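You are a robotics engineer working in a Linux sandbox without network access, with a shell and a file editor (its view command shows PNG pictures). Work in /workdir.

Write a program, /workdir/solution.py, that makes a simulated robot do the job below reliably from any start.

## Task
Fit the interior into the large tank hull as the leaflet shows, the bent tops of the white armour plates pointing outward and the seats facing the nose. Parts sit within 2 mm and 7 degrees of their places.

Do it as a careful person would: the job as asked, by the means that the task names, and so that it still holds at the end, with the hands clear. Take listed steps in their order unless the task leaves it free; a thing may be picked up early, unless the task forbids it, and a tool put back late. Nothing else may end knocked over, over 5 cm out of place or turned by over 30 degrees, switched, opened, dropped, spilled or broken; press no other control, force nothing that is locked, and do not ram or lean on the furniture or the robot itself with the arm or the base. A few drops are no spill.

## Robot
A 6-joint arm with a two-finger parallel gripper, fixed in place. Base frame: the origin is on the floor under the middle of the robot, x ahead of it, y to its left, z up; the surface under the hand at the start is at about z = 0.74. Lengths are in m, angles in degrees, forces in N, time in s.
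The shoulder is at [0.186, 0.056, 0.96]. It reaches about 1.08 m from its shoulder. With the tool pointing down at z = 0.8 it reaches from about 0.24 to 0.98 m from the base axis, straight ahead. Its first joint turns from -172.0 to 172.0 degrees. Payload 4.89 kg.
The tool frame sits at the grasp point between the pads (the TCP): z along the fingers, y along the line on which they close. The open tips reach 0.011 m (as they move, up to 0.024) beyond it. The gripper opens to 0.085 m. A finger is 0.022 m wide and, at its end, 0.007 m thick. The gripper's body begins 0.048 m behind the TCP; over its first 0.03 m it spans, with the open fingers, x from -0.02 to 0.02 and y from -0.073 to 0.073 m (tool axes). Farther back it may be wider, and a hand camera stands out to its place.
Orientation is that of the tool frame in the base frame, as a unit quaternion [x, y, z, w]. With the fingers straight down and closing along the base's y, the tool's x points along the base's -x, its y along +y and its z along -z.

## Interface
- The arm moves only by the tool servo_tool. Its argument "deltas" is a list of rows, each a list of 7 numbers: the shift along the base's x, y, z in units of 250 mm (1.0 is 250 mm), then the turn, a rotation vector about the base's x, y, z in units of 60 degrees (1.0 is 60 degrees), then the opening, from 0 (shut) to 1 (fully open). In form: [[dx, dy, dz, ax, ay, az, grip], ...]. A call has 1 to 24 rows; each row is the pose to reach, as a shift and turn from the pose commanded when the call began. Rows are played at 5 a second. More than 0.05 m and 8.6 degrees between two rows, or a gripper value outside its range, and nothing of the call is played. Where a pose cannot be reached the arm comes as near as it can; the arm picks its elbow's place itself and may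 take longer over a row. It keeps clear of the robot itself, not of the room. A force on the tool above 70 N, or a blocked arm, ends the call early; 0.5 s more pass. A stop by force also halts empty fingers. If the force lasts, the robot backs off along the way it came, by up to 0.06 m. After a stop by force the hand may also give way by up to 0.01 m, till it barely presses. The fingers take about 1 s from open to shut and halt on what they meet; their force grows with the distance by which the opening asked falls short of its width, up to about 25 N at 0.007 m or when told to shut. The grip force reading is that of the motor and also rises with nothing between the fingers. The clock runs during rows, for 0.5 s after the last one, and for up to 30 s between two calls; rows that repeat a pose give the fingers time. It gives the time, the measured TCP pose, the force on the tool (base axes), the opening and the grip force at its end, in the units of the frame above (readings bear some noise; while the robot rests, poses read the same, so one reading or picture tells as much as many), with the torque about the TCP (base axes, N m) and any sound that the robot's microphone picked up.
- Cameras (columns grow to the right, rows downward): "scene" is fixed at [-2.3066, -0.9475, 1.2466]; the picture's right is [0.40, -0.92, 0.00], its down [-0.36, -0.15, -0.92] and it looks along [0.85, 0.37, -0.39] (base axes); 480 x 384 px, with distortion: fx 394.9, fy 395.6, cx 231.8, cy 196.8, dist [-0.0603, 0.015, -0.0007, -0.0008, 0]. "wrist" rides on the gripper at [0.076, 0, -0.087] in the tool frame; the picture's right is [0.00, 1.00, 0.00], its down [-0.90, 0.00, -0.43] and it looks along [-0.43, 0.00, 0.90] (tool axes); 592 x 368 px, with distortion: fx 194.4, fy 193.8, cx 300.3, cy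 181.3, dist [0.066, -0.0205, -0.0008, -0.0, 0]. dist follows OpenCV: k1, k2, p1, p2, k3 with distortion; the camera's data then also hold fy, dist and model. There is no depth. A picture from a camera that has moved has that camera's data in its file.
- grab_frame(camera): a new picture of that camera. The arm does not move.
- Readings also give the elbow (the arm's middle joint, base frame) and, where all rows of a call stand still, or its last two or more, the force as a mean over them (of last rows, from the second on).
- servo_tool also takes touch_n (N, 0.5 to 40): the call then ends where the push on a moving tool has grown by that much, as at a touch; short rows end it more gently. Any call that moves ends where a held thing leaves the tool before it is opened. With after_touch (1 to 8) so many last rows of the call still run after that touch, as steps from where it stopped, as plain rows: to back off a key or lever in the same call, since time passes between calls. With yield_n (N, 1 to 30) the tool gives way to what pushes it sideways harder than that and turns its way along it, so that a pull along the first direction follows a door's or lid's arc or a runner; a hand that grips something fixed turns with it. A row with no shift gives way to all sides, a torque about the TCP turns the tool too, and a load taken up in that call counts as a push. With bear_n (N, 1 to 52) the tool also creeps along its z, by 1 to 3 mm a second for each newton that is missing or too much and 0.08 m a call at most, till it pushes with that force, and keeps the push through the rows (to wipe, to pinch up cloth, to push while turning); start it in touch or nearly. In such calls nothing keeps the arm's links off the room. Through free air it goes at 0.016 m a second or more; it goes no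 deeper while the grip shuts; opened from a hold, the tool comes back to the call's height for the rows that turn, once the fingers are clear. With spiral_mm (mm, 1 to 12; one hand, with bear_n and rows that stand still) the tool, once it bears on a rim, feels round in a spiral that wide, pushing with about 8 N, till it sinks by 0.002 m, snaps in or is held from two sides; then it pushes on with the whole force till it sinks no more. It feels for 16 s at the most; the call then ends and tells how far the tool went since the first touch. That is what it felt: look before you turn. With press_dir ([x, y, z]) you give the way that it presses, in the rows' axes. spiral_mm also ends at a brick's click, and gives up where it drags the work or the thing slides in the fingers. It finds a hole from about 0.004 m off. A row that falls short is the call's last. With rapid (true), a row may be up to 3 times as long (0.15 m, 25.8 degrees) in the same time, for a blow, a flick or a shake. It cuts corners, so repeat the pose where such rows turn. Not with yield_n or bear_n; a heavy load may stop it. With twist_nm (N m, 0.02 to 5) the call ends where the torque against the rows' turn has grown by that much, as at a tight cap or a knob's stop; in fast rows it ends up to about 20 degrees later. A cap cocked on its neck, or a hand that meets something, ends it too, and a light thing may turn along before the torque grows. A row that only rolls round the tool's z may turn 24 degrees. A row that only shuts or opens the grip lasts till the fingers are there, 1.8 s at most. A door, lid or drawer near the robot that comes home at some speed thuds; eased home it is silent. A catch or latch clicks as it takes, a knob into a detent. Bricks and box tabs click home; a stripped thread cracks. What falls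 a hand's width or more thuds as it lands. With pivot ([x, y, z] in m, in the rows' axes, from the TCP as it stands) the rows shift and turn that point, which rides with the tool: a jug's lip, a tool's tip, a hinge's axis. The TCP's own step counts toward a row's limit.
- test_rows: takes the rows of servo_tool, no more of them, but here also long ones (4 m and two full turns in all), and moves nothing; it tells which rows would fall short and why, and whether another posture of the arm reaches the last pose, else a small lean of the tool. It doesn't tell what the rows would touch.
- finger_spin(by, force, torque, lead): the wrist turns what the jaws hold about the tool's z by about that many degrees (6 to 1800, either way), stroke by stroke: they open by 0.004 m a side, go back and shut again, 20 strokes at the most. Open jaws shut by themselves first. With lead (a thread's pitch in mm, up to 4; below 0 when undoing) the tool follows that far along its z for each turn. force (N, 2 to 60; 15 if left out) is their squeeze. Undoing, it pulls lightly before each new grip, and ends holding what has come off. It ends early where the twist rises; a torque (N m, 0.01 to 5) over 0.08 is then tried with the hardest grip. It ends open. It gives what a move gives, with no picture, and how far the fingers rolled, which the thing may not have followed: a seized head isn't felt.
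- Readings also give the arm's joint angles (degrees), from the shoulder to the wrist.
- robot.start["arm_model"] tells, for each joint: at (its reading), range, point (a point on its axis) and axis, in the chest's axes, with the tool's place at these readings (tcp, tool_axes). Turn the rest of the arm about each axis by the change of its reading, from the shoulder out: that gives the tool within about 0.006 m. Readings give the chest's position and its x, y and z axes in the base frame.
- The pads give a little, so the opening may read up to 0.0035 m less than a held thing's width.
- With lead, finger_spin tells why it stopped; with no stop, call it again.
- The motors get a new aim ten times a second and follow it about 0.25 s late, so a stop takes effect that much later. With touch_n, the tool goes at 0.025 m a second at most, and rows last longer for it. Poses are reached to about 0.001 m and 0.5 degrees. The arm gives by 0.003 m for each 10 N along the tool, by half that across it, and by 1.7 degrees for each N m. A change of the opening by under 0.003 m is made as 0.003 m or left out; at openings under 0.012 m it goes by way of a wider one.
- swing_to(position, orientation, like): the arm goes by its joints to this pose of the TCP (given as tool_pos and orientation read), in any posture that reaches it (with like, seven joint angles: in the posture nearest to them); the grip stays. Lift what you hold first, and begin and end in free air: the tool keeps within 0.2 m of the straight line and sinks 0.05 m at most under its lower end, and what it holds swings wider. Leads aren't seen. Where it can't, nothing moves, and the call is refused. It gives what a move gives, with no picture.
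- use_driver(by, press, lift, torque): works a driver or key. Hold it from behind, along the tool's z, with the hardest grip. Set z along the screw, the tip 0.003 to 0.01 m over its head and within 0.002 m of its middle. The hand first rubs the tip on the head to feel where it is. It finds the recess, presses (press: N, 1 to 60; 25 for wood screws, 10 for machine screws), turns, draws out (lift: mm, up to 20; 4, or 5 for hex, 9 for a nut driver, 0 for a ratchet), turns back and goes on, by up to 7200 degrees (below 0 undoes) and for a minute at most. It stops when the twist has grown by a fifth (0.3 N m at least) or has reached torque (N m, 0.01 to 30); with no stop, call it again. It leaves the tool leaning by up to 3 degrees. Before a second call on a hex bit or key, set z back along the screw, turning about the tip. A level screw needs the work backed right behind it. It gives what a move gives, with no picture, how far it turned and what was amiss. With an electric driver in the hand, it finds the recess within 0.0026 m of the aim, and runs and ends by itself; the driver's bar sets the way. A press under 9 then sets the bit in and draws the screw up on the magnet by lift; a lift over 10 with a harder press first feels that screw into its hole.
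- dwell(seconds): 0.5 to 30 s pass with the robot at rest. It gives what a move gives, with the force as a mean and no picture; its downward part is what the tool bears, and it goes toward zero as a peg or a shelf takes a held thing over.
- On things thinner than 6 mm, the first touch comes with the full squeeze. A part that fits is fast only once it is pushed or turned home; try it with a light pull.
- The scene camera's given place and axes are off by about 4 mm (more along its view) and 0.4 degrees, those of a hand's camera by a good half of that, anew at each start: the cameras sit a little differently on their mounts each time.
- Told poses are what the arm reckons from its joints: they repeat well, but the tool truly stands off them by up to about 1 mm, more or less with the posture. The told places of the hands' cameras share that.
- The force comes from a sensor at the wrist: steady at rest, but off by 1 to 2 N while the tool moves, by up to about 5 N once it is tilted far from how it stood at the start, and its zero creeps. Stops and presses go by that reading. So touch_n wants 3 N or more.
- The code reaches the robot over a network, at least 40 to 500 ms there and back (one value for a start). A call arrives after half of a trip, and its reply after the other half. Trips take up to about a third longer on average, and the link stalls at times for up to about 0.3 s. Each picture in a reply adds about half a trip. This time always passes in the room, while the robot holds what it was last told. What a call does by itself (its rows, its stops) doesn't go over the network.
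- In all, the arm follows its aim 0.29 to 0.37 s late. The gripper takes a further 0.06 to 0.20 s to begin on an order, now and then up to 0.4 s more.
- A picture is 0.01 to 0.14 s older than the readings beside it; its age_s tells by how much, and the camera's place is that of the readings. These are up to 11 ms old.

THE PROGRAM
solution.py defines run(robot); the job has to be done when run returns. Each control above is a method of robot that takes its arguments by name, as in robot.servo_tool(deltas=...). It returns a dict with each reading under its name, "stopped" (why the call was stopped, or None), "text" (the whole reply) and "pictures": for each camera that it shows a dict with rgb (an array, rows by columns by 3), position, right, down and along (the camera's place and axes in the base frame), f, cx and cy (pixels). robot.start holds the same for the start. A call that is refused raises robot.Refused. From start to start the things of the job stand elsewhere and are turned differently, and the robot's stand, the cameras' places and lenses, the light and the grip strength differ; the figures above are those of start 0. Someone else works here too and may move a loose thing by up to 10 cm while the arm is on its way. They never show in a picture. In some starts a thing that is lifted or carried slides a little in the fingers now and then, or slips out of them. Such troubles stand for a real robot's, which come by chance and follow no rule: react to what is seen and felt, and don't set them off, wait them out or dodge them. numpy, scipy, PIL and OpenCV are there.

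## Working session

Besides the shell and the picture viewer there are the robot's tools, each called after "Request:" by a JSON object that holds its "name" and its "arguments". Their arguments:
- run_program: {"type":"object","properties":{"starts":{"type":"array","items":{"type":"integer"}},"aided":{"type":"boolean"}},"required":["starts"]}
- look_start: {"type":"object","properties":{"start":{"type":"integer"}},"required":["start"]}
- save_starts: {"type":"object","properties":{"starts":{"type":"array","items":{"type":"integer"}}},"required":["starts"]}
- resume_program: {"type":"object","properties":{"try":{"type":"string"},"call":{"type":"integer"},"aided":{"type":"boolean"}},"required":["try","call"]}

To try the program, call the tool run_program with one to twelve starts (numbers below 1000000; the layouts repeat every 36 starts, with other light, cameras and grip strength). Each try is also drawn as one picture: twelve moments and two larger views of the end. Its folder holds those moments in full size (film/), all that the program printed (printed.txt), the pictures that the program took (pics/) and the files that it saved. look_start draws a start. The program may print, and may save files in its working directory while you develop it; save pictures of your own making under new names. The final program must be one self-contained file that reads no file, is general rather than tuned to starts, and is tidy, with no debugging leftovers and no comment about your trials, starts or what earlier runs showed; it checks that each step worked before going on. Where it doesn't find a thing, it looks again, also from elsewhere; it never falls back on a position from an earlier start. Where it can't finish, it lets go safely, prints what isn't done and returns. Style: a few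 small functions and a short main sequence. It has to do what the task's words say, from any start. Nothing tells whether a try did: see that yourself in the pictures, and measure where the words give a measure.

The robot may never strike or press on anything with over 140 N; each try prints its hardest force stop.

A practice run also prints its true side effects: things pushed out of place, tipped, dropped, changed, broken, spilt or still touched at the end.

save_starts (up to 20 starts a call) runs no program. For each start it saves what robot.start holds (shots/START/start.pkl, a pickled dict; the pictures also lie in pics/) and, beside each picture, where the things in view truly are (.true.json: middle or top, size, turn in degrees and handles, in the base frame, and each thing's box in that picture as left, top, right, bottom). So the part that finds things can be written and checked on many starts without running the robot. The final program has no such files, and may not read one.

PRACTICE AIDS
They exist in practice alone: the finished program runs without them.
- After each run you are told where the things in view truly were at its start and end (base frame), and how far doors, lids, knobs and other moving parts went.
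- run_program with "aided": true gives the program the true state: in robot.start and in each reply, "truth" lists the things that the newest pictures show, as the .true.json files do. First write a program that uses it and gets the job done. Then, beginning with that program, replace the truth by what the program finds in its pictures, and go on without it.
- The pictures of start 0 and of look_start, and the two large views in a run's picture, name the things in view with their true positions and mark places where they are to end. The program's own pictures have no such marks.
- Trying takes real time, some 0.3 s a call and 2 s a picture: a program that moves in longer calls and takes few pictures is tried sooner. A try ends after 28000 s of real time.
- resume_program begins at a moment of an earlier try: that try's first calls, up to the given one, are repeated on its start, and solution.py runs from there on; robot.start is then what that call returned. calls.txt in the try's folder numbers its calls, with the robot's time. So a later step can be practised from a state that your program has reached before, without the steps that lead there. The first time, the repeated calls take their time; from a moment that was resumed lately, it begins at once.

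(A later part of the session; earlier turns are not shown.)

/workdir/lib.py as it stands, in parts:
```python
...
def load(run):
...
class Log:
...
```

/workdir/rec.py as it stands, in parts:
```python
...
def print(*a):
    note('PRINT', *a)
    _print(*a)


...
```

```bash
cd /workdir && cat src/g_do.py; cat rec.py res.py sh.py lib.py tq.py ev.py dev.py ed.py
```

```text
# ---------------------------------------------------------------- moving about and looking

HOME = upright((0, -120, 200), -90)

# Where the camera goes to see the whole bench: x, y, heading, lean.
ROUND = [(0, -190, -90, 0), (-200, -190, -90, 0), (-400, -190, -90, 0), (-400, 90, 90, 0), (-200, 90, 90, 0),
         (-120, 40, 90, -35), (120, 40, 90, -35), (0, 90, 90, 0), (200, 90, 90, 0), (400, 90, 90, 0),
         (400, -190, -90, 0), (200, -190, -90, 0)]


def travel(arm, goal, bodies, *load):
    """Goes up, across and down to a tool pose, no higher than needed. The load is in the tool frame."""
    moving = [Body(hand_shape(round(max(arm.opening, arm.grip)))), *load]

    def raised(tool, height):
        lowest = min(apply(tool @ b.at, b.shape.corners)[:, 2].min() for b in moving)
        return pose(max(height - lowest, 0) * Z) @ tool

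    for margin, via, height in product((13, 3), ([], [HOME]), (70, 90, 115, 145, 180)):
        stops = [raised(tool, height) for tool in (arm.at, *via, goal)]
        path = inv(arm.bench) @ np.vstack([
            between(arm.bench @ a, arm.bench @ b, np.linspace(0, 1, 16 + int(norm(a - b) / 20)))
            for a, b in zip(stops, stops[1:])])
        if (arm_room(arm, path, bodies, 7).min() > 0
                and all(room(b.shape, path @ b.at, bodies, 14) > margin for b in moving)):
            if not arm.move(*stops, goal):
                raise Trouble('the arm was stopped on its way')
            return
    raise Trouble('no free way was found for the arm')


def look_round(arm, bodies):
    views, base = [], inv(arm.bench)[:3, 3] * (1, 1, 0)
    changes = sorted(product(range(-90, 91, 15), (0, -10, 10, -20), range(0, 151, 30)), key=lambda c: np.abs(c).sum())
    turn, tilt, back = np.array(changes).T
    for x, y, heading, lean in ROUND:
        tools = upright((0, 0, 0), heading + turn, lean + tilt)
        eyes = (x, y, 250) + DICE.uniform(-12, 12, 3) + np.outer(back, unit(base - (x, y, 0)))
        tools[:, :3, 3] = eyes - (tools @ MOUNT)[:, :3, 3]
        free = arm_room(arm, tools, bodies) > 10
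        if free.any():
            travel(arm, tools[free.argmax()], bodies)
            views.append(arm.picture())
    return views


def look_at(arm, scene, target, whim=0, earlier=()):
    """Two pictures of a body, from either side of it and away from where earlier ones were taken."""
    heading, lean, far = np.array(list(product(range(0, 360, 20), (0, -20, 20, -35), (1, 1.25, 1.5)))).T
    sights = far[:, None, None] * np.array([(-70, -45, 155), (70, -45, 155)])
    tools = upright(target.middle, heading, lean)[:, None] @ MOUNT @ pose(-sights) @ inv(MOUNT)
    tools[..., :3, 3] -= (upright((0, 0, 0), heading, lean) @ MOUNT)[:, None, :3, 3]
    points, area, _ = target.shape.skin(10)
    points, area, bodies = apply(target.at, points), area @ target.at[:3, :3].T, scene.bodies(but=target)

    def shown(eye):
        return np.maximum(area @ unit(eye - target.middle), 0) @ (cast(eye, points - eye, bodies)[0] > .95)

    cost = np.full(len(tools), np.inf)
    for k in np.flatnonzero(arm.reaches(tools).all(1)):
        eyes = (tools[k] @ MOUNT)[:, :3, 3]
        turning = abs(posture(arm.bench @ tools[k, 0])[1] - posture(arm.told)[1])
        repeats = sum(np.exp(-norm(eyes - view.at[:3, 3], axis=1) / 50).sum() for view in earlier)
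        cost[k] = (abs(lean[k]) / 40 + 2 * far[k] + turning / 200 + 3 * repeats + whim * DICE.uniform()
                   - np.log([shown(eye) + 50 for eye in eyes]).sum())
    bodies = scene.bodies()
    for k in np.argsort(cost)[:np.isfinite(cost).sum()]:
        if arm_room(arm, tools[k], bodies).min() > 5 and room(hand_shape(round(arm.grip)), tools[k], bodies, 19) > 18:
            views = []
            for tool in sorted(tools[k], key=lambda tool: norm(tool - arm.at)):
                travel(arm, tool, bodies)
                views.append(arm.picture())
            return views
    raise Trouble('no place was found to look from')


class Scene:
    """What is known to stand on the bench."""

    def __init__(self):
        self.fixtures, self.fitted, self.loose, self.mishaps = list(FIXTURES), {}, [], []

    def fixed(self):
        return [*self.fixtures, *self.fitted.values()]

    def bodies(self, but=None):
        return [b for b in self.fixed() + self.loose if b is not but]

    def missing(self):
        names = Counter(name for name, _ in STEPS) - Counter(part.name for part in [*self.fitted.values(), *self.loose])
        return list(names.elements())

    def survey(self, views):
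        self.loose = []
        self.loose = find_parts(self.missing(), views, self.bodies())
        note('found', *self.loose)  #D

    def follow(self, part, views):
        """Puts a loose part where new pictures show it, or forgets it if they show that it is gone."""
        others = self.bodies(but=part)
        if len(views_of(part.middle, views, others)) > 1:
            seen = track(part.name, part.at, views, others)
            note('follow', part, '->', seen)  #D
            if not .3 < seen.trust < .6:
                self.loose.remove(part)
                self.loose += [seen] if seen.trust >= .6 else []


def clear_fit(name):
    """The share of a part's edges that fits when its pose is right. Dark, rounded parts show fewer."""
    return .6 if name in ('gearbox', 'seat', 'radiator') else .72


def set_up(arm, scene):
    find_hull(arm)
    views, wide = study_hull(arm), look_round(arm, scene.bodies())
    calibrate(arm, views + wide, (5, 5, 1.5, 2))
    balance_white(arm, wide)
    scene.fixtures.append(find_leaflet(sorted(wide, key=lambda view: -view.at[1, 2])[:6]))
    scene.survey(wide)
    if scene.missing():
        scene.loose += find_parts(scene.missing(), look_round(arm, scene.bodies()), scene.bodies())
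        note('found', *scene.loose)  #D


def inspect(arm, scene, part, whim):
    """Looks at a loose part from close by, from more sides if in doubt. Gives it anew, or None if it isn't there."""
    views, spot, unknown = look_at(arm, scene, part, whim), part.middle, Counter(scene.missing())
    for other in [p for p in scene.loose if p is not part and norm(p.middle - spot) < 90]:
        scene.follow(other, views)
    others = scene.bodies(but=part)
    seen = track(part.name, part.at, views, others)
    first = seen  #D
    if seen.trust < .9:
        seen = likeliest([seen, search(lookalikes(part.name), spot, views, others)])
    note('check', part, '->', first, seen)  #D
    for _ in range(2):
        if .3 < seen.trust and min(seen.trust + .1, seen.edges + .1 * seen.slotted) < clear_fit(seen.name):
            views = views + look_at(arm, scene, part, whim, views)
            rivals = [search(lookalikes(part.name), at, views, others, tumbled=True) for at in (spot, seen.middle)]
            seen = likeliest([*rivals, *(track(p.name, p.at, views, others) for p in (part, seen))])
            note('again', *rivals, seen)  #D
    scene.loose.remove(part)
    scene.loose += [seen] if seen.trust > .5 else []
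    lost = Counter(scene.missing()) - unknown
    if lost and not part.rumoured:
        for found in find_parts(lost.elements(), views, scene.bodies(), spot - 150, spot + 150):
            found.rumoured = True
            scene.loose.append(found)
            note('nearby', found)  #D
    return seen if seen in scene.loose else None


def candidate(arm, scene, name, goal, whim):
    """The loose part to try next for a socket. If none is known, the whole bench is searched again."""
    for _ in range(3):
        count = Counter(part.name for part in scene.loose + list(scene.fitted.values()))
        parts = ([part for part in scene.loose if part.name == name]
                 or [part for part in scene.loose if part.name in lookalikes(name) and count[part.name] > 2])
        if parts:
            return min(parts, key=lambda part: norm(part.middle - goal.at[:3, 3]) * (1 + whim * DICE.uniform()))
        scene.survey(look_round(arm, scene.bodies()))
    raise Trouble(f'no {name} was found')


# ---------------------------------------------------------------- handling a part

SQUEEZE = 3.2

# The limits for merely checking that a part is at a pose.
AS_IS = dict(rounds=((1.5, 0), (1, 0)), freedom=(.2, .2, .2, .4, .4, .4))

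# The shifts that are tried in turn when a foot lands on a rim.
FEELERS = 1.1 * np.array([0 * X, X, -X, Y, -Y, 0 * X, X + Y, -X - Y, X - Y, Y - X, 2 * X, -2 * X, 2 * Y, -2 * Y])


def let_go(arm, opening):
    arm.set_grip(opening)
    arm.move(arm.at @ pose(-12 * Z), arm.at @ pose(-STANDOFF * Z), step=12)


def pinch(arm, width):
    """Closes in two steps to a little under the width, for a hard squeeze breaks the parts."""
    arm.set_grip(width + 2.3)
    if arm.opening < width + 3.3:
        arm.set_grip(width - SQUEEZE)
    return holds(arm, width)


def holds(arm, width):
    return abs(arm.opening - width) < 1.8


def reach_round(arm, scene, part, grip):
    """Brings the open fingers round the part. Gives it as a body in the tool frame."""
    arm.grip, others = opened(grip.width), scene.bodies(but=part)
    travel(arm, part.at @ grip.at @ pose(-STANDOFF * Z), scene.bodies())
    view = arm.picture()
    seen = track(part.name, part.at, [*part.views, view], others)
    alone = Sighting(part.name, seen.at, [view], [Evidence(view, others, seen.middle)], others, **AS_IS)
    note('before', part, seen, alone)  #D
    if alone.trust < .35 or norm(seen.middle - part.middle) > 4:
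        raise Trouble(f'the {part.name} is not where it was')
    tool = seen.at @ grip.at
    arm.move(tool @ pose(-30 * Z), tool, touch_n=4)
    short = (inv(arm.at) @ tool)[:3, 3]
    note('reached', short, arm.force)  #D
    if norm(short) > 2.5:
        let_go(arm, arm.grip)
        raise Trouble(f'the fingers met something at the {part.name}')
    return Body(part.shape, pose(short * (1, 0, 1)) @ inv(grip.at))


def in_hand(arm, scene, name, held):
    """The held part as a new picture shows it, in case it has slid in the fingers."""
    view, at, others = arm.picture(), arm.at @ held.at, scene.bodies()
    evidence = [Evidence(view, others, Body(held.shape, at).middle)]
    still = Sighting(name, at, [view], evidence, others, **AS_IS)
    starts = [pose(-drop * Z) @ arm.at @ pose(turn=turn * Y) @ held.at for drop in (0, 3, 7) for turn in (0, -8, 8)]
    slid = max((Sighting(name, start, [view], evidence, others, freedom=(1.5, .1, 1.5, .1, 3, .1), axes=arm.at[:3, :3])
                for start in starts), key=lambda seen: seen.edges)
    change = inv(arm.at) @ slid.at @ inv(held.at)  #D
    note('in hand', still, slid, apply(change, held.middle[None])[0] - held.middle, rotvec(change)[1], arm.opening)  #D
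    return Body(held.shape, inv(arm.at) @ slid.at) if slid.edges > max(still.edges + .2, clear_fit(name) + .03) else held


def lower(arm, held, station):
    """Lowers the part onto the station, feeling for the socket if it lands on the rim."""
    def over(height, shift=0 * X):
        return pose(height * Z + shift) @ station.at @ inv(held.at)

    def height():
        return (arm.at @ held.at - station.at)[2, 3]

    arm.move(over(62), over(station.depth + 4), touch_n=5)
    note('hover', (arm.at - over(station.depth + 4))[:3, 3])  #D
    if height() > station.depth + 12:
        return False
    for count, shift in enumerate(FEELERS):
        arm.move(over(max(station.depth, height()) + 2, shift), step=4)
        arm.move(over(-2, shift), step=1.3, touch_n=3.5)
        note('landed', shift[:2], (arm.at @ held.at - station.at)[:3, 3], arm.force)  #D
        if 1.2 < height() < station.depth + 1:
            arm.move(over(-1.5, shift), step=.8, touch_n=8, yield_n=1)
            note('pushed', (arm.at @ held.at - station.at)[:3, 3], arm.force)  #D
        if height() < (station.depth - 3 if count < 5 else max(station.depth, 7.5) + .5) or not station.depth:
            return True
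    return False


def carry(arm, scene, name, held, step):
    """Takes the lifted part over the station and lowers it there."""
    travel(arm, pose(70 * Z) @ step.station.at @ inv(held.at), scene.bodies(), held)
    held = in_hand(arm, scene, name, held)
    if not (holds(arm, step.grip.width) and lower(arm, held, step.station)):
        raise Trouble(f'the {name} did not go into its place')


def put_back(arm, scene, held, origin, way_back):
    """Lowers the held part where it came up, if there is a way back, or else where it is."""
    if way_back:
        with suppress(Trouble):
            arm.move(pose(25 * Z) @ arm.at, step=10, touch_n=12)
            travel(arm, pose(70 * Z) @ origin, scene.bodies(), held)
    arm.move(pose((origin - arm.at)[2, 3] * Z) @ arm.at, step=3, touch_n=4)


def transfer(arm, scene, part, step):
    """Takes the part to the step's station. If that fails, it is put back, or noted where it fell."""
    held, width = reach_round(arm, scene, part, step.grip), step.grip.width
    if not pinch(arm, width):
        note('pinched', width, arm.opening)  #D
        let_go(arm, opened(width))
        raise Trouble(f'the {part.name} was not gripped well')
    scene.loose.remove(part)
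    origin = pose(step.exit * (1, 1, 0)) @ arm.at
    lifted = arm.move(*rising(step.exit)[[0, 3, 6] if step.exit[:2].any() else [0, 6]] @ arm.at, touch_n=12)
    note('lifted', lifted, step.grip.width, arm.opening, arm.force)  #D
    try:
        if not lifted:
            raise Trouble(f'the {part.name} could not be lifted')
        carry(arm, scene, part.name, held, step)
        part.at = step.station.at
    except Trouble:
        if holds(arm, width):
            put_back(arm, scene, held, origin, lifted)
            part.at = arm.at @ held.at
        else:
            part.at = sunk(part.shape, arm.at @ held.at, relief(arm.at[:3, 3], scene.bodies()))
        raise
    finally:
        scene.loose.append(part)
        let_go(arm, opened(width, tight=True))


def seated(part, goals):
    """Whether the part's foot is down in one of the goals. A thin part leans a little in its socket's play."""
    return any(norm((part.at - goal.at)[:3, 3] * (1, 1, 1.6)) < 3 and norm(rotvec(part.at @ inv(goal.at))) < 7.5
               for goal in goals)


def fit(arm, scene, name, goals):
    """Brings a part of that name into its socket, by way of racks or free ground where need be."""
    part, troubles = None, 0
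    for _ in range(30):
        try:
            part = part if part in scene.loose else candidate(arm, scene, name, goals[0], troubles)
            part = inspect(arm, scene, part, troubles)
            if part and part.name == name and seated(part, goals):
                return part
            if part:
                part = advance(arm, scene, part, goals * (part.name == name))
        except Trouble as trouble:
            print(trouble)
            troubles += 1
            if troubles > 7:
                break
    raise Trouble(f'the {name} could not be fitted')


def advance(arm, scene, part, goals):
    """Moves the part a step toward its goals, or aside if it has none. Gives the part to look at next."""
< truncated lines 325-352 >
... in range(3):
        for number, (name, goals) in enumerate(STEPS):
            if number not in scene.fitted:
                part = scene.fitted[number] = fit(arm, scene, name, goals)
                scene.loose.remove(part)
                goal = min(goals, key=lambda goal: norm(goal.at - part.at))  #D
                note('SEATED', part, part.middle - Body(part.shape, goal.at).middle, rotvec(part.at @ inv(goal.at)))  #D
        review(arm, scene)
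        if len(scene.fitted) == len(STEPS):
            return


def withdraw(arm, scene):
    try:
        travel(arm, HOME, scene.bodies())
    except Trouble:
        arm.move(pose(40 * Z) @ arm.at, touch_n=5)


def run(robot):
    arm, scene = Arm(robot), Scene()
    DEBUG['arm'], DEBUG['scene'] = arm, scene  #D
    try:
        set_up(arm, scene)
        assemble(arm, scene)
    except Trouble as trouble:
        print(trouble)
    if scene.fitted or scene.loose:
        withdraw(arm, scene)
    left = [name for number, (name, _) in enumerate(STEPS) if number not in scene.fitted]
    print('Not fitted: ' + ', '.join(left) if left else 'All parts are fitted.')
    arm.picture()  #D


import pickle, time, traceback
np.set_printoptions(precision=1, suppress=True, linewidth=250)
cv2.setNumThreads(1)


class Recorder:
    def __init__(self, robot):
        self.robot, self.start, self.Refused, self.n, self.time = robot, robot.start, robot.Refused, 0, 0
        self.file = open('log.pk', 'wb')
        self.dump(('start', {}, robot.start, 0))

    def dump(self, item):
        pickle.dump(item, self.file)
        self.file.flush()

    def __getattr__(self, name):
        def call(**kw):
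            t = time.time()
            reply = getattr(self.robot, name)(**kw)
            self.n += 1
            self.time = reply.get('time_s', self.time)
            self.dump((name, kw, reply, time.time() - t))
            if reply.get('stopped') and 'touch_n' not in kw or 'heard' in reply['text']:
                note('STOPPED', reply.get('stopped'), [l for l in reply['text'].split('\n') if 'heard' in l])
            if 'crash' in reply['text']:
                raise RuntimeError('crash')
            return reply
        return call


def _show(a):
    if isinstance(a, Sighting):
        return '<%s %s t%.0f p%.2f e%.2f%s>' % (a.name, a.middle, angle(a.at[:3, 2], Z), a.paints, a.edges, 'S' * a.slotted)
    if isinstance(a, tuple) and len(a) == 2 and isinstance(a[0], list):
        ts = [(st, g, c, st.at @ g.at) for st, g, c in a[0]]
        return ' '.join('[%d,%d d%d w%.0f L%.0f h%.0f c%.1f]' % (*st.at[:2, 3], st.depth, g.width, angle(t[:3, 2], -Z), np.degrees(np.arctan2(t[1, 0], t[0, 0])), c) for st, g, c, t in ts) + ' n%d' % a[1]
    return '%.2f' % a if isinstance(a, float) else str(a)


def note(*a):
    rec = DEBUG['rec']
    DEBUG['notes'].write('%d %.0fs %s\n' % (rec.n, rec.time, ' '.join(map(_show, a))))
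    DEBUG['notes'].flush()
    arm, scene = DEBUG.get('arm'), DEBUG.get('scene')
    rec.dump(('note', a[0], [(x.name, x.at) for x in a if isinstance(x, Sighting)], arm and (arm.bench, arm.eye_error, arm.cast_of_light),
              scene and ([b.at for b in scene.fixtures[3:]], {k: (b.name, b.at) for k, b in scene.fitted.items()}, [(b.name, b.at) for b in scene.loose])))


_run, _print = run, print


def print(*a):
    note('PRINT', *a)
    _print(*a)


def run(robot):
    DEBUG['rec'], DEBUG['notes'] = Recorder(robot), open('notes.txt', 'w')
    try:
        _run(DEBUG['rec'])
    except Exception:
        print(traceback.format_exc()[-600:])
    note('cpu', time.process_time())


def restore(robot, run, n):
    f, k, state = open('/workdir/runs/%s/log.pk' % run, 'rb'), -1, None
    while k <= n:
        try: item = pickle.load(f)
        except EOFError: break
        if item[0] != 'note': k += 1
        elif item[4]: state = item
    arm, scene = Arm(robot), Scene()
    arm.bench, arm.eye_error, arm.cast_of_light = state[3]
    arm.grip = round(arm.opening)
    def S(nm, at):
        b = Body(SHAPES[nm], at); b.name = nm; b.views = []; b.edges = b.trust = .9; b.rumoured = False; return b
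    scene.fixtures += [Body(LEAFLET, a) for a in state[4][0]]
    scene.fitted = {k: S(*v) for k, v in state[4][1].items()}; scene.loose = [S(*v) for v in state[4][2]]
    DEBUG['arm'], DEBUG['scene'] = arm, scene
    return arm, scene


def true_plates(arm, robot):
    out = []
    for t in robot.grab_frame(camera='wrist').get('truth', []):
        if 'armour' in t['name']:
            c = apply(inv(arm.bench), np.array([t['centre']]) * 1000)[0]
            out.append((c[1] < 0, round(c[0]), '%d/%.1f' % (t['tilt'], abs(c[1]) - 50.4)))
    return ' '.join(o[2] for o in sorted(out))
import sys,re
def short(l):
    l=re.sub(r'\s+',' ',l.strip()); l=re.sub(r'\[ ','[',l); l=re.sub(r' \]',']',l); l=re.sub(r'(\d)\. ',r'\1 ',l); l=re.sub(r'(\d)\.\]',r'\1]',l)
    for a,b in (('medium plate','mP'),('short plate','sP'),('long plate','lP'),('engine bulkhead','eB'),('fan bulkhead','fB'),('air cleaner','air'),('radiator','rad'),(' [0 0 0] None',''),('p0.','p.'),('e0.','e.'),('0.','.')):
        l=l.replace(a,b) if a!='0.' else re.sub(r'(?<![\d.])0\.(?=\d)','.',l)
    return re.sub(r'^(\d+) \d+s ',r'\1 ',l)
if __name__=='__main__':
    run=sys.argv[1]; lo=int(sys.argv[2]) if len(sys.argv)>2 else 0; hi=int(sys.argv[3]) if len(sys.argv)>3 else 10**9
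    pat=sys.argv[4] if len(sys.argv)>4 else '.'
    for l in open('runs/%s/notes.txt'%run):
        m=re.match(r'(\d+) \d+s ',l)
        if m and lo<=int(m[1])<=hi and re.search(pat,l): print(short(l)[:int(sys.argv[5]) if len(sys.argv)>5 else 260])
import os; os.environ["OMP_NUM_THREADS"]=os.environ["OPENBLAS_NUM_THREADS"]="1"
import glob,pickle,json,time,sys,os
for _f in sorted(glob.glob('/workdir/src/[a-y]_*.py')): exec(compile(open(_f).read(),_f,'exec'))
np.set_printoptions(precision=2,suppress=True,linewidth=170)
def save(n,im): cv2.imwrite(n,np.ascontiguousarray(im[:,:,::-1]) if im.ndim==3 else im)
class Fake:
    def __init__(s,start): s.start=start
def overlay(view,bodies,others=(),half=50,zoom=4,centre=None,gain=1.0,col=(0,255,0)):
    c=view.pixels((bodies[0].middle if centre is None else np.array(centre,float))[None])[0]
    n=int(2*half*zoom); g=(np.arange(n)+.5)/zoom-half
    px=np.stack(np.meshgrid(g+c[0],g+c[1]),-1); sp=(2*px+.5).astype(np.float32)
    im=cv2.remap(view.fine,sp[...,0],sp[...,1],cv2.INTER_CUBIC); im=(255*(im/255.)**(1/gain)).astype(np.uint8)
    for b in bodies:
        P,D,A,B,_=b.shape.outline(1.5); eye=apply(inv(b.at),view.at[None,:3,3])[0]
        fa=((eye-P)*A).sum(1)>0; fb=((eye-P)*B).sum(1)>0
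        k=(fa^fb)|((fa|fb)&((A*B).sum(1)<.65)); Pw=apply(b.at,P[k]); Pw=Pw[view.sees(Pw,[*bodies,*others])]
        for q in (view.pixels(Pw)-c+half)*zoom-.5:
            if abs(q).max()<1e4: cv2.circle(im,tuple(np.round(q*16).astype(int).tolist()),10,col,-1,cv2.LINE_AA,4)
    return im
def tile(ims,n):
    ims=list(ims); ims+=[ims[0]*0]*(-len(ims)%n)
    return np.vstack([np.hstack(ims[i:i+n]) for i in range(0,len(ims),n)])
def load(run):
    log,extra=pickle.load(open('runs/%s/log.pkl'%run,'rb'))
    arm=Arm(Fake(log[0][2])); views=[]
    for n,(name,kw,r,t) in enumerate(log[1:]):
        if name=='grab_frame':
            v=View(arm,r['pictures']['wrist']); v.reading=arm.told; v.truth=r.get('truth'); v.call=n+1; views.append(v)
        elif 'tool_pos' in r: arm.read(r)
    arm.bench=extra.get('bench',np.eye(4)); arm.eye_error=extra.get('eye',np.eye(4))
    return arm,views,log,extra
def load6():
    L=pickle.load(open('runs/006_start0/log.pkl','rb'))
    st=pickle.load(open('shots/0/start.pkl','rb')); arm=Arm(Fake(st)); views=[View(arm,l['pictures']['wrist']) for l in L]
    arm.bench,arm.eye_error=pickle.load(open('cal6.pkl','rb'))
    return arm,views
def true_bench(run,T):
    t=[t for t in T if t['name']=='engine bulkhead'][0]; b=pose((0,0,748),-135*Z)
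    p=np.array(t['centre'])*1000-b[:3,:3]@(245,25,0); uv=np.round(p@b[:3,:3]/10)*10; b[:2,3]=(b[:3,:3]@uv)[:2]; return b

def tpose(arm,t):
    c=apply(inv(arm.bench),np.array([t['centre']])*1000)[0]; return c,(t['yaw']+135+180)%360-180
def closest(views,c,k=6,maxrow=215):
    o=[]
    for i,v in enumerate(views):
        l=apply(inv(v.at),np.array([c],float))[0]; p=v.flatten(l)
        if l[2]>30 and 25<p[0]<567 and 15<p[1]<maxrow: o.append((l[2],i))
    return [i for _,i in sorted(o)[:k]]
def closeup(view,centre,half=45,n=440,gain=1.,bodies=(),others=()):
    """virtual camera aimed at centre; half in mm at that distance"""
    eye=view.at[:3,3]; c=np.array(centre,float); d=unit(c-eye); ex=np.cross(d,Z)
    ex=unit(ex if norm(ex)>.15 else view.at[:3,0]-d*(d@view.at[:3,0])); ey=np.cross(d,ex)
    g=((np.arange(n)+.5)/n*2-1)*half; P=c+g[None,:,None]*ex+g[:,None,None]*ey
    sp=(2*view.pixels(P)+.5).astype(np.float32); im=cv2.remap(view.fine,sp[...,0],sp[...,1],cv2.INTER_CUBIC); im=(255*(im/255.)**(1/gain)).astype(np.uint8)
    for b in bodies:
        P,D,A,B,_=b.shape.outline(1.5); e=apply(inv(b.at),eye[None])[0]
        fa=((e-P)*A).sum(1)>0; fb=((e-P)*B).sum(1)>0
        k=(fa^fb)|((fa|fb)&((A*B).sum(1)<.65)); Pw=apply(b.at,P[k]); Pw=Pw[view.sees(Pw,[*bodies,*others])]-eye
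        q=(np.c_[Pw@ex,Pw@ey]/(Pw@d)[:,None]*norm(c-eye)/half+1)/2*n-.5
        for a in q:
            if abs(a).max()<1e4: cv2.circle(im,tuple(np.round(a*16).astype(int).tolist()),12,(0,255,0),-1,cv2.LINE_AA,4)
    return im
NAMES={'model gearbox':'gearbox','model engine':'engine','round air cleaner':'air cleaner','fan bulkhead':'fan bulkhead','engine bulkhead':'engine bulkhead','model radiator':'radiator','floor locker':'locker','crew seat':'seat','long inner armour plate':'long plate','medium inner armour plate':'medium plate','short inner armour plate':'short plate'}
def truths(arm,views):
    out=[]
    for v in views[::-1]:
        for t in v.truth or []:
            if t['name'] in NAMES:
                c,y=tpose(arm,t); n=NAMES[t['name']]
                if not any(o[0]==n and norm(o[1]-c)<4 for o in out): out.append((n,c,y,t['tilt']))
    return out

def rawlog(run):
    f=open('runs/%s/log.pk'%run,'rb')
    while True:
        try: yield pickle.load(f)
        except EOFError: return
class Log:
    def __init__(s,run):
        L=list(rawlog(run)); s.calls=[l for l in L if l[0]!='note']; s.arm=Arm(Fake(L[0][2])); s.notes=[]; s.states={}; n=-1
        for l in L:
            if l[0]=='note':
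                s.notes.append((n,l[1],l[2])); s.states[n]=l[4] if len(l)>4 else None
                if l[3]: s.arm.bench,s.arm.eye_error,s.arm.cast_of_light=l[3]
            else: n+=1
    def view(s,n):
        k=max(i for i in range(n) if 'opening' in s.calls[i][2]); s.arm.read(s.calls[k][2])
        v=View(s.arm,s.calls[n][2]['pictures']['wrist']); v.truth=s.calls[n][2].get('truth'); return v
    def rgb(s,n): return s.calls[n][2]['pictures']['wrist']['rgb']
    def pics(s): return [i for i,c in enumerate(s.calls) if c[0]=='grab_frame']
    def truth(s,n,name=''): return [(NAMES[t['name']],*tpose(s.arm,t),t['tilt']) for t in s.calls[n][2].get('truth',[]) if t['name'] in NAMES and name in NAMES[t['name']]]
def scene_at(L,n):
    k=max(i for i in L.states if i<=n and L.states[i]); lf,fitted,loose=L.states[k]; sc=Scene()
    def S(nm,at):
        b=Body(SHAPES[nm],at); b.name=nm; b.views=[]; b.edges=b.trust=.9; b.rumoured=False; return b
    sc.fixtures+=[Body(LEAFLET,a) for a in lf]; sc.fitted={k:S(*v) for k,v in fitted.items()}; sc.loose=[S(*v) for v in loose]
    L.arm.read([c for c in L.calls[:n+1] if 'opening' in c[2]][-1][2]); return sc
def showchain():
    return ' '.join('[%d,%d d%d t%.0f w%.0f L%.0f h%.0f c%.1f]'%(*st.at[:2,3],st.depth,angle(st.at[:3,2],Z),g.width,angle((st.at@g.at)[:3,2],-Z),np.degrees(np.arctan2((st.at@g.at)[1,0],(st.at@g.at)[0,0])),c) for st,g,c in DEBUG['chain'][0])+' n%d'%DEBUG['chain'][1]
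from lib import *
def replan(run,n,name,near=None):
    L=Log(run); sc=scene_at(L,n); c=[b for b in sc.loose if b.name==name]
    ref=[x[2][-1][1] for x in L.notes if x[0]<=n and x[1] in('check','again') and x[2]][-1]
    p=min(c,key=lambda b:norm(b.at-ref)); p.at=ref
    goals=[g for k,(nm,g) in enumerate(STEPS) if nm==name and k not in sc.fitted][0]; t=time.time()
    try:
        s=plan(L.arm,p,goals,sc.fixed(),[b for b in sc.loose if b is not p]); print(run,n,'%.0fs'%(time.time()-t),showchain(),s.exit,s.blocker and s.blocker.name,flush=True)
    except Trouble as e: print(run,n,'%.0fs'%(time.time()-t),e,way_out(p,sc.fixed()),flush=True)
    return L,sc,p
if __name__=='__main__':
    for n in (488,492,496): replan('023_start118',n,'medium plate')
    for n in (582,586): replan('023_start106',n,'short plate')
    for n in (660,): replan('023_start108',n,'medium plate')
    replan('023_start114',432,'medium plate')
    import resource; print(len(grips_of('medium plate')),resource.getrusage(0).ru_maxrss/1e3)
from lib import *
def final(run):
    h=None; rec={}; n=-1
    for l in rawlog(run):
        if l[0]=='note': continue
        n+=1; T=l[2].get('truth') or []
        h=next((t for t in T if t['name']=='large tank hull'),h)
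        if h is None: continue
        H=pose(np.array(h['centre'])*1000,(h['yaw'])*Z)@pose((0,0,-35.6))
        for k,(name,goals) in enumerate(STEPS):
            m=Body(SHAPES[name],goals[0].at).middle
            for t in T:
                if NAMES.get(t['name'])==name:
                    d=apply(inv(H),np.array([t['centre']])*1000)[0]-m
                    if norm(d)<15: rec[k]=n,d,t,h
    out=[]
    for k,(name,goals) in enumerate(STEPS):
        if k not in rec: out.append(name[:3]+':NO'); continue
        m,d,t,h=rec[k]; yaw=(t.get('yaw',0)-h['yaw']-rotvec(goals[0].at)[2]+180)%360-180
        if len(goals)>1: yaw=(yaw+90)%180-90
        if name=='air cleaner': yaw=0
        if 'plate' in name: d[1]=max(abs(d[1])-28*np.radians(t['tilt']),0)
        if norm(d)>1.9 or t['tilt']>(5 if 'plate' in name or 'bulk' in name else 2) or abs(yaw)>2 or m<n-40: out.append('%s%s t%d y%d%s'%(name[:3],np.round(d,1).tolist(),t['tilt'],yaw,' old'*(m<n-40)))
    return out
if __name__=='__main__':
    for r in sys.argv[1:]:
        for run in sorted(glob.glob('runs/'+r+'*')):
            try: print(run[5:],' | '.join(final(run[5:]))[:300])
            except Exception as e: print(run,e)
import glob,sys,os
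def build(tail,out='solution.py',upto='z'):
    s=''.join(open(f).read() for f in sorted(glob.glob('/workdir/src/[a-y]_*.py')) if os.path.basename(f)[0]<=upto)
    open(out,'w').write(s+''.join(open(t).read() for t in tail))
if __name__=='__main__': build(sys.argv[1:])
def sub(f,a,b):
    f='/workdir/src/'+f if '/' not in f else f
    s=open(f).read(); assert s.count(a)==1,(f,s.count(a),a); open(f,'w').write(s.replace(a,b))
def cut(f,a,b,new):
    f='/workdir/src/'+f if '/' not in f else f
    s=open(f).read(); i=s.index(a); j=s.index(b,i) if b else len(s); open(f,'w').write(s[:i]+new+s[j:])
```

```bash
cd /workdir && sed -n 322,356p src/g_do.py; python3 - <<'E'
from lib import *
L=Log('025_start123')
for n,c in enumerate(L.calls[:14]):
    r=c[2]
    if 'tool_pos' in r: print(n,c[0],r['tool_pos'],r.get('stopped'),r['text'][:330].replace('\n',' | ') if c[0]!='start' else r['text'][:600])
E
```

```text
def advance(arm, scene, part, goals):
    """Moves the part a step toward its goals, or aside if it has none. Gives the part to look at next."""
    step = plan(arm, part, goals, scene.fixed(), [other for other in scene.loose if other is not part], scene.mishaps)
    note('plan', part, DEBUG['chain'], step.exit, step.blocker)  #D
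    if step.blocker:
        return step.blocker
    scene.mishaps += [part.at @ step.grip.at, step.station.at @ step.grip.at]
    transfer(arm, scene, part, step)
    del scene.mishaps[-2:]
    return part if goals else None


def review(arm, scene):
    """Looks over all fitted parts once more. One that has been knocked out of its place counts as loose again."""
    views = [view for number in (1, 5, 7) for view in look_at(arm, scene, scene.fitted[number])]
    for number, part in list(scene.fitted.items()):
        goals, others = STEPS[number][1], scene.bodies(but=part)
        near = views_of(part.middle + 15 * Z, views, others)
        seen = near and track(part.name, part.at, near, others)
        note('review', part, seen, len(near))  #D
        if seen and not (seen.trust > .5 and seated(seen, goals)):
            scene.loose.append(scene.fitted.pop(number))
            seen = inspect(arm, scene, part, 0)
            if seen and (seated(seen, goals) or seen.edges < clear_fit(seen.name)):
                scene.loose.remove(seen)
                scene.fitted[number] = part


def assemble(arm, scene):
    for _ in range(3):
        for number, (name, goals) in enumerate(STEPS):
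            if number not in scene.fitted:
                part = scene.fitted[number] = fit(arm, scene, name, goals)
                scene.loose.remove(part)
0 start [-0.2345, -0.7395, 1.12] None time_s: 0.0
tool_pos: [-0.2345, -0.7395, 1.12]
orientation: [-0.001, 1.0, 0.0, 0.001]
force: [0.0, 0.0, 0.0]
torque: [0.0, 0.0, 0.0]
opening: 0.085
grip_force: 0.1
joint angles: [-121.4, 46.5, 0.0, 27.3, 73.8, 89.9, -121.5]
elbow: [-0.0952, -0.267, 1.2529]
chest position: [-0.0001, -0.0, 0.9599]
chest axes: [[1.0, -0.0002, 0.0], [0.0002, 1.0, 0.0], [0.0, 0.0, 1.0]]
1 servo_tool [-0.2345, -0.7395, 1.1136] None time_s: 5.4 | tool_pos: [-0.2345, -0.7395, 1.1136] | orientation: [0.055, 0.998, 0.0, 0.001] | force: [-0.1, -0.2, -0.1] | torque: [0.03, -0.02, -0.01] | opening: 0.085 | grip_force: 0.1 | joint angles: [-121.4, 46.0, 0.0, 29.1, 75.1, 89.9, -115.1] | elbow: [-0.0941, -0.2649, 1.2551] | out of reach, approached as far as the arm can: row 2 (row 2:
3 servo_tool [-0.2345, -0.7395, 1.1136] None time_s: 9.7 | tool_pos: [-0.2345, -0.7395, 1.1136] | orientation: [0.055, 0.998, 0.0, 0.001] | force: [-0.3, -0.1, -0.1] | torque: [0.01, -0.04, 0.0] | opening: 0.085 | grip_force: 0.1 | joint angles: [-121.4, 46.0, 0.0, 29.1, 75.1, 89.9, -115.1] | elbow: [-0.0941, -0.2649, 1.2551] | out of reach, approached as far as the arm can: row 1 (row 1: t
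5 servo_tool [-0.2345, -0.7395, 1.1136] None time_s: 13.8 | tool_pos: [-0.2345, -0.7395, 1.1136] | orientation: [0.055, 0.998, 0.0, 0.001] | force: [-0.1, -0.1, -0.3] | torque: [0.01, -0.02, -0.01] | opening: 0.085 | grip_force: 0.1 | joint angles: [-121.4, 46.0, 0.0, 29.1, 75.1, 89.9, -115.1] | elbow: [-0.0941, -0.2649, 1.2551] | out of reach, approached as far as the arm can: row 1 (row 1
7 servo_tool [-0.2345, -0.7395, 1.1136] None time_s: 18.2 | tool_pos: [-0.2345, -0.7395, 1.1136] | orientation: [0.055, 0.998, 0.0, 0.001] | force: [-0.3, -0.1, -0.2] | torque: [0.01, -0.06, -0.02] | opening: 0.085 | grip_force: 0.0 | joint angles: [-121.4, 46.0, 0.0, 29.1, 75.1, 89.9, -115.1] | elbow: [-0.0941, -0.2649, 1.2551] | out of reach, approached as far as the arm can: row 1 (row 1
9 servo_tool [-0.2345, -0.7395, 1.1136] None time_s: 22.6 | tool_pos: [-0.2345, -0.7395, 1.1136] | orientation: [0.055, 0.998, 0.0, 0.001] | force: [-0.1, -0.2, 0.0] | torque: [0.03, -0.01, -0.01] | opening: 0.085 | grip_force: 0.1 | joint angles: [-121.4, 46.0, 0.0, 29.1, 75.1, 89.9, -115.1] | elbow: [-0.0941, -0.2649, 1.2551] | out of reach, approached as far as the arm can: row 1 (row 1:
11 servo_tool [-0.2345, -0.7395, 1.1135] None time_s: 26.9 | tool_pos: [-0.2345, -0.7395, 1.1135] | orientation: [0.055, 0.998, 0.0, 0.001] | force: [-0.3, -0.2, 0.0] | torque: [0.02, -0.04, -0.01] | opening: 0.085 | grip_force: 0.1 | joint angles: [-121.4, 46.0, 0.0, 29.1, 75.1, 89.9, -115.1] | elbow: [-0.0941, -0.2649, 1.2551] | out of reach, approached as far as the arm can: row 1 (row 1:
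13 servo_tool [-0.2345, -0.7395, 1.1136] None time_s: 30.8 | tool_pos: [-0.2345, -0.7395, 1.1136] | orientation: [0.055, 0.998, 0.0, 0.001] | force: [-0.2, -0.3, -0.2] | torque: [0.03, -0.03, -0.01] | opening: 0.085 | grip_force: 0.0 | joint angles: [-121.4, 46.0, 0.0, 29.1, 75.1, 89.9, -115.1] | elbow: [-0.0941, -0.2649, 1.2551] | out of reach, approached as far as the arm can: row 1 (row 1
```

```bash
cd /workdir && python3 - <<'E'
from lib import *
L=Log('025_start123')
print(L.calls[3][2]['text'][270:900])
print(np.array(L.calls[3][1]['deltas'])[:3])
print(json.dumps(L.calls[0][2]['arm_model']))
print([ (t['name'],t['centre']) for t in L.calls[0][2]['truth']][:40])
for d in sorted(glob.glob('shots/*')):
    s=pickle.load(open(d+'/start.pkl','rb')); 
    if s['tool_pos'][0]<0.1: print(d,s['tool_pos'],s['elbow'],s['joint angles'])
E
```

```text
 of reach, approached as far as the arm can: row 1 (row 1: the arm would meet the robot's body; short by 0.004 m and 4.0 degrees)
joints allow a turn about the tool's z of: [290.0, -60.0]
chest position: [-0.0001, -0.0, 0.9599]
chest axes: [[1.0, 0.0, 0.0], [0.0, 1.0, 0.0], [0.0, 0.0, 1.0]]
[[ 0.    0.   -0.02  0.    0.   -0.07  1.  ]
 [-0.    0.   -0.05  0.    0.   -0.2   1.  ]
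 [-0.    0.   -0.08  0.    0.   -0.33  1.  ]]
{"at": [-121.42, 46.48, 0.0, 27.31, 73.76, 89.92, -121.48], "range": [[-170.0, 170.0], [-95.0, 112.0], [0.0, 0.0], [2.0, 164.0], [-66.0, 273.0], [-170.0, 170.0], [-175.0, 175.0]], "point": [[0.06, 0.0, 0.0], [0.1778, -0.0719, 0.0], [0.1778, -0.0719, 0.0], [-0.0947, -0.2667, 0.2927], [-0.2909, -0.5879, 0.4021], [-0.1825, -0.6541, 0.4021], [-0.2345, -0.7395, 0.3021]], "axis": [[0.0, 0.0, 1.0], [0.8534, -0.5213, 0.0], [0.0, 0.0, 0.0], [0.8534, -0.5213, 0.0], [-0.8534, 0.5213, 0.0], [0.5213, 0.8534, 0.0004], [0.0013, -0.0003, -1.0]], "slides": [false, false, false, false, false, false, false], "tcp": [-0.2343, -0.7395, 0.16], "tool_axes": [[-1.0, -0.0011, -0.0013], [-0.0011, 1.0, -0.0003], [0.0013, -0.0003, -1.0]]}
[('model gearbox', [0.472, -0.181, 0.774]), ('model engine', [0.645, -0.148, 0.761]), ('round air cleaner', [0.031, -0.69, 0.754]), ('fan bulkhead', [0.566, -0.361, 0.775]), ('engine bulkhead', [0.219, -0.707, 0.775]), ('floor locker', [0.084, -0.874, 0.75]), ('crew seat', [0.137, -0.711, 0.77]), ('medium inner armour plate', [0.027, -0.565, 0.752]), ('floor locker', [0.171, -0.878, 0.757]), ('crew seat', [0.134, -0.632, 0.77]), ('long inner armour plate', [0.243, -0.441, 0.776])]
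shots/1 [0.0317, -0.5591, 1.0475] [0.049, -0.0621, 1.3801] [-106.8, 8.5, 0.0, 94.9, 103.3, 90.0, -106.7]
shots/123 [-0.2345, -0.7395, 1.12] [-0.0952, -0.267, 1.2529] [-121.4, 46.5, 0.0, 27.3, 73.8, 89.9, -121.5]
shots/14 [0.0981, -0.4512, 1.0694] [0.078, 0.0509, 1.3821] [-102.4, -7.2, 0.0, 107.6, 100.4, 89.9, -102.5]
shots/18 [-0.0125, -0.5607, 1.1037] [0.045, -0.0569, 1.3809] [-111.1, 7.9, 0.0, 87.3, 95.2, 90.0, -111.1]
shots/20 [0.0399, -0.4806, 1.0444] [0.0721, 0.0143, 1.3849] [-108.6, -2.4, 0.0, 106.9, 104.5, 90.0, -108.6]
shots/201 [-0.016, -0.5, 1.0748] [0.0659, -0.0039, 1.3851] [-114.0, 0.2, 0.0, 99.9, 100.1, 90.0, -114.1]
shots/202 [0.0987, -0.522, 1.0392] [0.0619, -0.0289, 1.3841] [-100.6, 3.7, 0.0, 101.5, 105.2, 90.0, -100.6]
shots/206 [-0.03, -0.5515, 1.0981] [0.046, -0.051, 1.3821] [-113.1, 7.1, 0.0, 89.0, 96.2, 90.0, -113.3]
shots/211 [-0.003, -0.6113, 1.0348] [0.0291, -0.1151, 1.3679] [-108.5, 16.2, 0.0, 87.3, 103.5, 90.0, -108.5]
shots/218 [0.0918, -0.586, 1.0894] [0.0529, -0.0822, 1.377] [-100.1, 11.1, 0.0, 85.5, 96.6, 90.0, -100.1]
shots/23 [0.051, -0.5796, 1.0831] [0.0479, -0.0749, 1.378] [-104.3, 10.3, 0.0, 87.5, 97.7, 90.0, -104.3]
shots/8 [-0.0865, -0.7707, 1.0343] [-0.032, -0.2661, 1.2791] [-110.6, 41.4, 0.0, 48.9, 90.3, 90.0, -110.6]
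```

View /workdir/runs/025_start123/film.png

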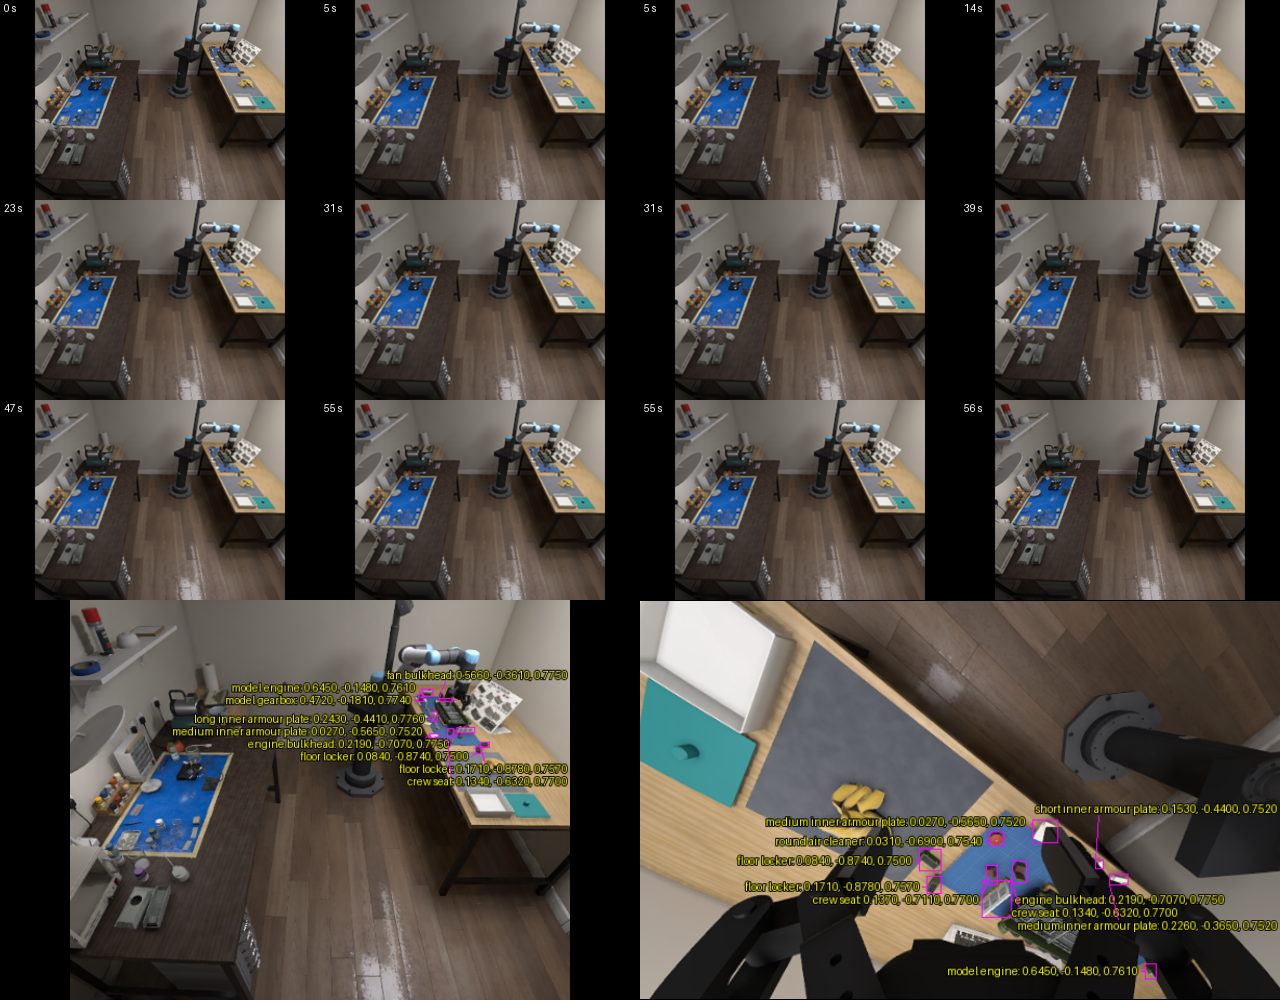

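```bash
cd /workdir && python3 sh.py 025_start169 0 200 'check|plan|reached|pinched|PRINT' 200 | tail -22; echo; python3 sh.py 025_start170 0 200 'check|plan|reached|pinched|PRINT' 200| tail -12; echo;  python3 sh.py 025_start144 0 90 . 220 | tail -32
```

```text
130 check <engine [-453.9 -57.6 12.8] t74 p.86 e.72> -> <engine [-453.9 -57.9 12.7] t73 p.82 e.74> <engine [-453.9 -57.9 12.8] t73 p.82 e.74>
130 plan <engine [-453.9 -57.9 12.8] t73 p.82 e.74> [-427,-68 d0 w80 L17 h-21 c6.0] [-58,0 d5 w80 L56 h-90 c9.5] n56 [0 0 2] None
133 reached [.8 .9 1.3] [.4 -.2 -.5]
134 pinched 80 84.80
136 PRINT the engine was not gripped well
140 check <engine [-453.9 -57.9 12.8] t73 p.82 e.74> -> <engine [-454 -57.5 13.5] t73 p.90 e.70> <engine [-454 -57.5 13.5] t73 p.91 e.70>
144 plan <engine [-453.8 -57.6 13.4] t74 p.86 e.72> [-426,-67 d0 w80 L29 h159 c7.8] [-58,0 d5 w80 L45 h-90 c9.4] n52 [0 0 2] None
148 reached [1.9 -.8 .1] [.9 -.2 -.5]
149 pinched 80 84.80
151 PRINT the engine was not gripped well
155 check <engine [-453.8 -57.6 13.4] t74 p.86 e.72> -> <engine [-454 -57.6 13.4] t74 p.87 e.70> <engine [-454 -57.6 13.4] t74 p.86 e.70>
163 plan <engine [-453.9 -57.7 13.3] t73 p.85 e.71> [-427,-67 d0 w80 L28 h159 c11.1] [-58,0 d5 w80 L45 h-90 c7.5] n60 [0 0 2] None
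166 reached [2 -.1 0] [.8 .2 -.5]
167 pinched 80 84.80
169 PRINT the engine was not gripped well
173 check <engine [-453.9 -57.7 13.3] t73 p.85 e.71> -> <engine [-454.2 -57.8 13.5] t74 p.78 e.77> <engine [-454.2 -57.8 13.5] t74 p.78 e.78>
173 plan <engine [-454.2 -57.8 13.5] t74 p.78 e.78> [-427,-67 d0 w80 L17 h159 c5.6] [-330,-70 d0 w80 L56 h135 c4.4] [-330,-70 d0 w46 L0 h-135 c1.6] [-58,0 d5 w46 L0 h180 c1.6] n62 [0 0 2] None
176 reached [2 -.6 .1] [.6 .3 -.7]
177 pinched 80 84.80
179 PRINT the engine was not gripped well
179 PRINT the engine could not be fitted
180 PRINT Not fitted: engine, air, rad, rad, locker, locker, seat, seat, eB, fB, lP, mP, sP, lP, mP, sP

162 check <engine [-448.8 -55.3 12.6] t73 p.82 e.74> -> <engine [-449.3 -55.3 12.8] t74 p.84 e.65> <engine [-449.3 -55.3 12.8] t74 p.84 e.65>
170 plan <engine [-449.1 -55.5 13.3] t74 p.86 e.63> [-420,-54 d0 w80 L17 h-177 c5.8] [-310,-130 d0 w80 L56 h-45 c4.1] [-310,-130 d0 w46 L0 h-135 c1.6] [-58,0 d5 w46 L0 h180 c1.6] n80 [0 0 2] None
174 reached [-.2 .1 .1] [.7 .7 -.4]
175 pinched 80 84.80
177 PRINT the engine was not gripped well
181 check <engine [-449.1 -55.5 13.3] t74 p.86 e.63> -> <engine [-448.9 -55.4 13] t74 p.83 e.67> <engine [-448.9 -55.4 13] t74 p.82 e.68>
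189 plan <engine [-448.7 -55.5 13] t74 p.84 e.70> [-419,-54 d0 w80 L29 h-177 c7.6] [-480,50 d0 w80 L45 h90 c3.8] [-480,50 d0 w46 L0 h-0 c1.6] [-58,0 d5 w46 L0 h180 c1.6] n99 [0 0 2] None
192 reached [.1 -.4 .6] [.9 1.5 -1.3]
193 pinched 80 84.80
195 PRINT the engine was not gripped well
195 PRINT the engine could not be fitted
196 PRINT Not fitted: engine, air, rad, rad, locker, locker, seat, seat, eB, fB, lP, mP, sP, lP, mP, sP

39 found <lP [-190.1 -159.3 27.4] t4 p.56 e.83S> <lP [40.2 -146.5 27.3] t5 p.59 e.87S> <rad [-335.1 21 27.5] t0 p.68 e.74S> <rad [-335 74.8 27.4] t0 p.69 e.73S> <fB [-245.1 25.1 27] t0 p.73 e.81S> <eB [245 24.8 26.9] t0 
43 check <gearbox [-395.1 -178.8 26.6] t0 p.70 e.74> -> <gearbox [-395.1 -178.8 26.1] t1 p.76 e.72> <gearbox [-395.1 -178.8 26] t1 p.75 e.72>
43 plan <gearbox [-395.1 -178.8 26] t1 p.75 e.72> [-395,-178 d0 w34 L1 h2 c1.5] [-143,0 d5 w34 L0 h-90 c1.5] n2 [0 0 2] None
45 before <gearbox [-395.1 -178.8 26] t1 p.75 e.72> <gearbox [-395.1 -178.8 26] t0 p.78 e.73> <gearbox [-395 -178.8 26] t0 p.86 e.75>
46 reached [.3 .2 .5] [0 -.4 .3]
49 lifted False 34 34.80 [0 .1 2.7]
52 PRINT the gearbox could not be lifted
56 check <gearbox [-395.1 -179.2 47.9] t0 p.75 e.72> -> <gearbox [-395.1 -179.4 48.3] t1 p.12 e.27> <gearbox [-394.9 -180.5 25.9] t0 p.72 e.66>
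56 plan <gearbox [-394.9 -180.5 25.9] t0 p.72 e.66> [-394,-180 d0 w34 L11 h-177 c1.9] [-143,0 d5 w34 L11 h-90 c2.0] n2 [0 0 2] None
59 before <gearbox [-394.9 -180.5 25.9] t0 p.72 e.66> <gearbox [-395.1 -180.5 25.7] t0 p.75 e.71> <gearbox [-395.2 -180.5 25.7] t0 p.74 e.85>
60 reached [-.6 .1 .4] [.1 -.2 -.2]
63 lifted True 34 34.00 [.2 -.4 -1.5]
65 in hand <gearbox [-143.2 .2 123.8] t0 p.75 e.63> <gearbox [-143.2 -0 124] t1 p.75 e.63> [.3 0 -.2] .48 34.00
66 hover [-.1 .1 .1]
68 landed [0 0] [.4 -.2 -.1] [.5 -.6 0]
74 check <gearbox [-143 0 54] t0 p.72 e.66> -> <gearbox [-142.7 -.4 54.1] t0 p.84 e.63S> <gearbox [-142.7 -.4 54.1] t0 p.84 e.63S>
74 SEATED <gearbox [-142.7 -.4 54.1] t0 p.84 e.63S> [.3 -.4 .1] [0 0 .3]
78 check <engine [-338.2 -88.2 30.3] t1 p.77 e.82> -> <engine [-338.2 -87.5 29.3] t1 p.92 e.85> <engine [-338.2 -87.5 29.4] t1 p.92 e.86>
78 plan <engine [-338.2 -87.5 29.4] t1 p.92 e.86> [-338,-87 d0 w46 L1 h153 c1.6] [-58,0 d5 w46 L0 h0 c1.6] n2 [0 0 2] None
81 before <engine [-338.2 -87.5 29.4] t1 p.92 e.86> <engine [-338.2 -87.5 29.4] t1 p.93 e.81> <engine [-338.2 -87.7 29.5] t1 p.97 e.80>
82 reached [-.9 -.1 .1] [.5 -.6 -.2]
85 lifted True 45.80 46.00 [.1 -.2 -1.4]
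88 in hand <engine [-58.6 -.7 127.5] t0 p.63 e.80> <engine [-58.7 -.8 127.3] t0 p.64 e.77> [-.2 .1 .2] .41 46.00
89 hover [-.4 -.1 .2]
```

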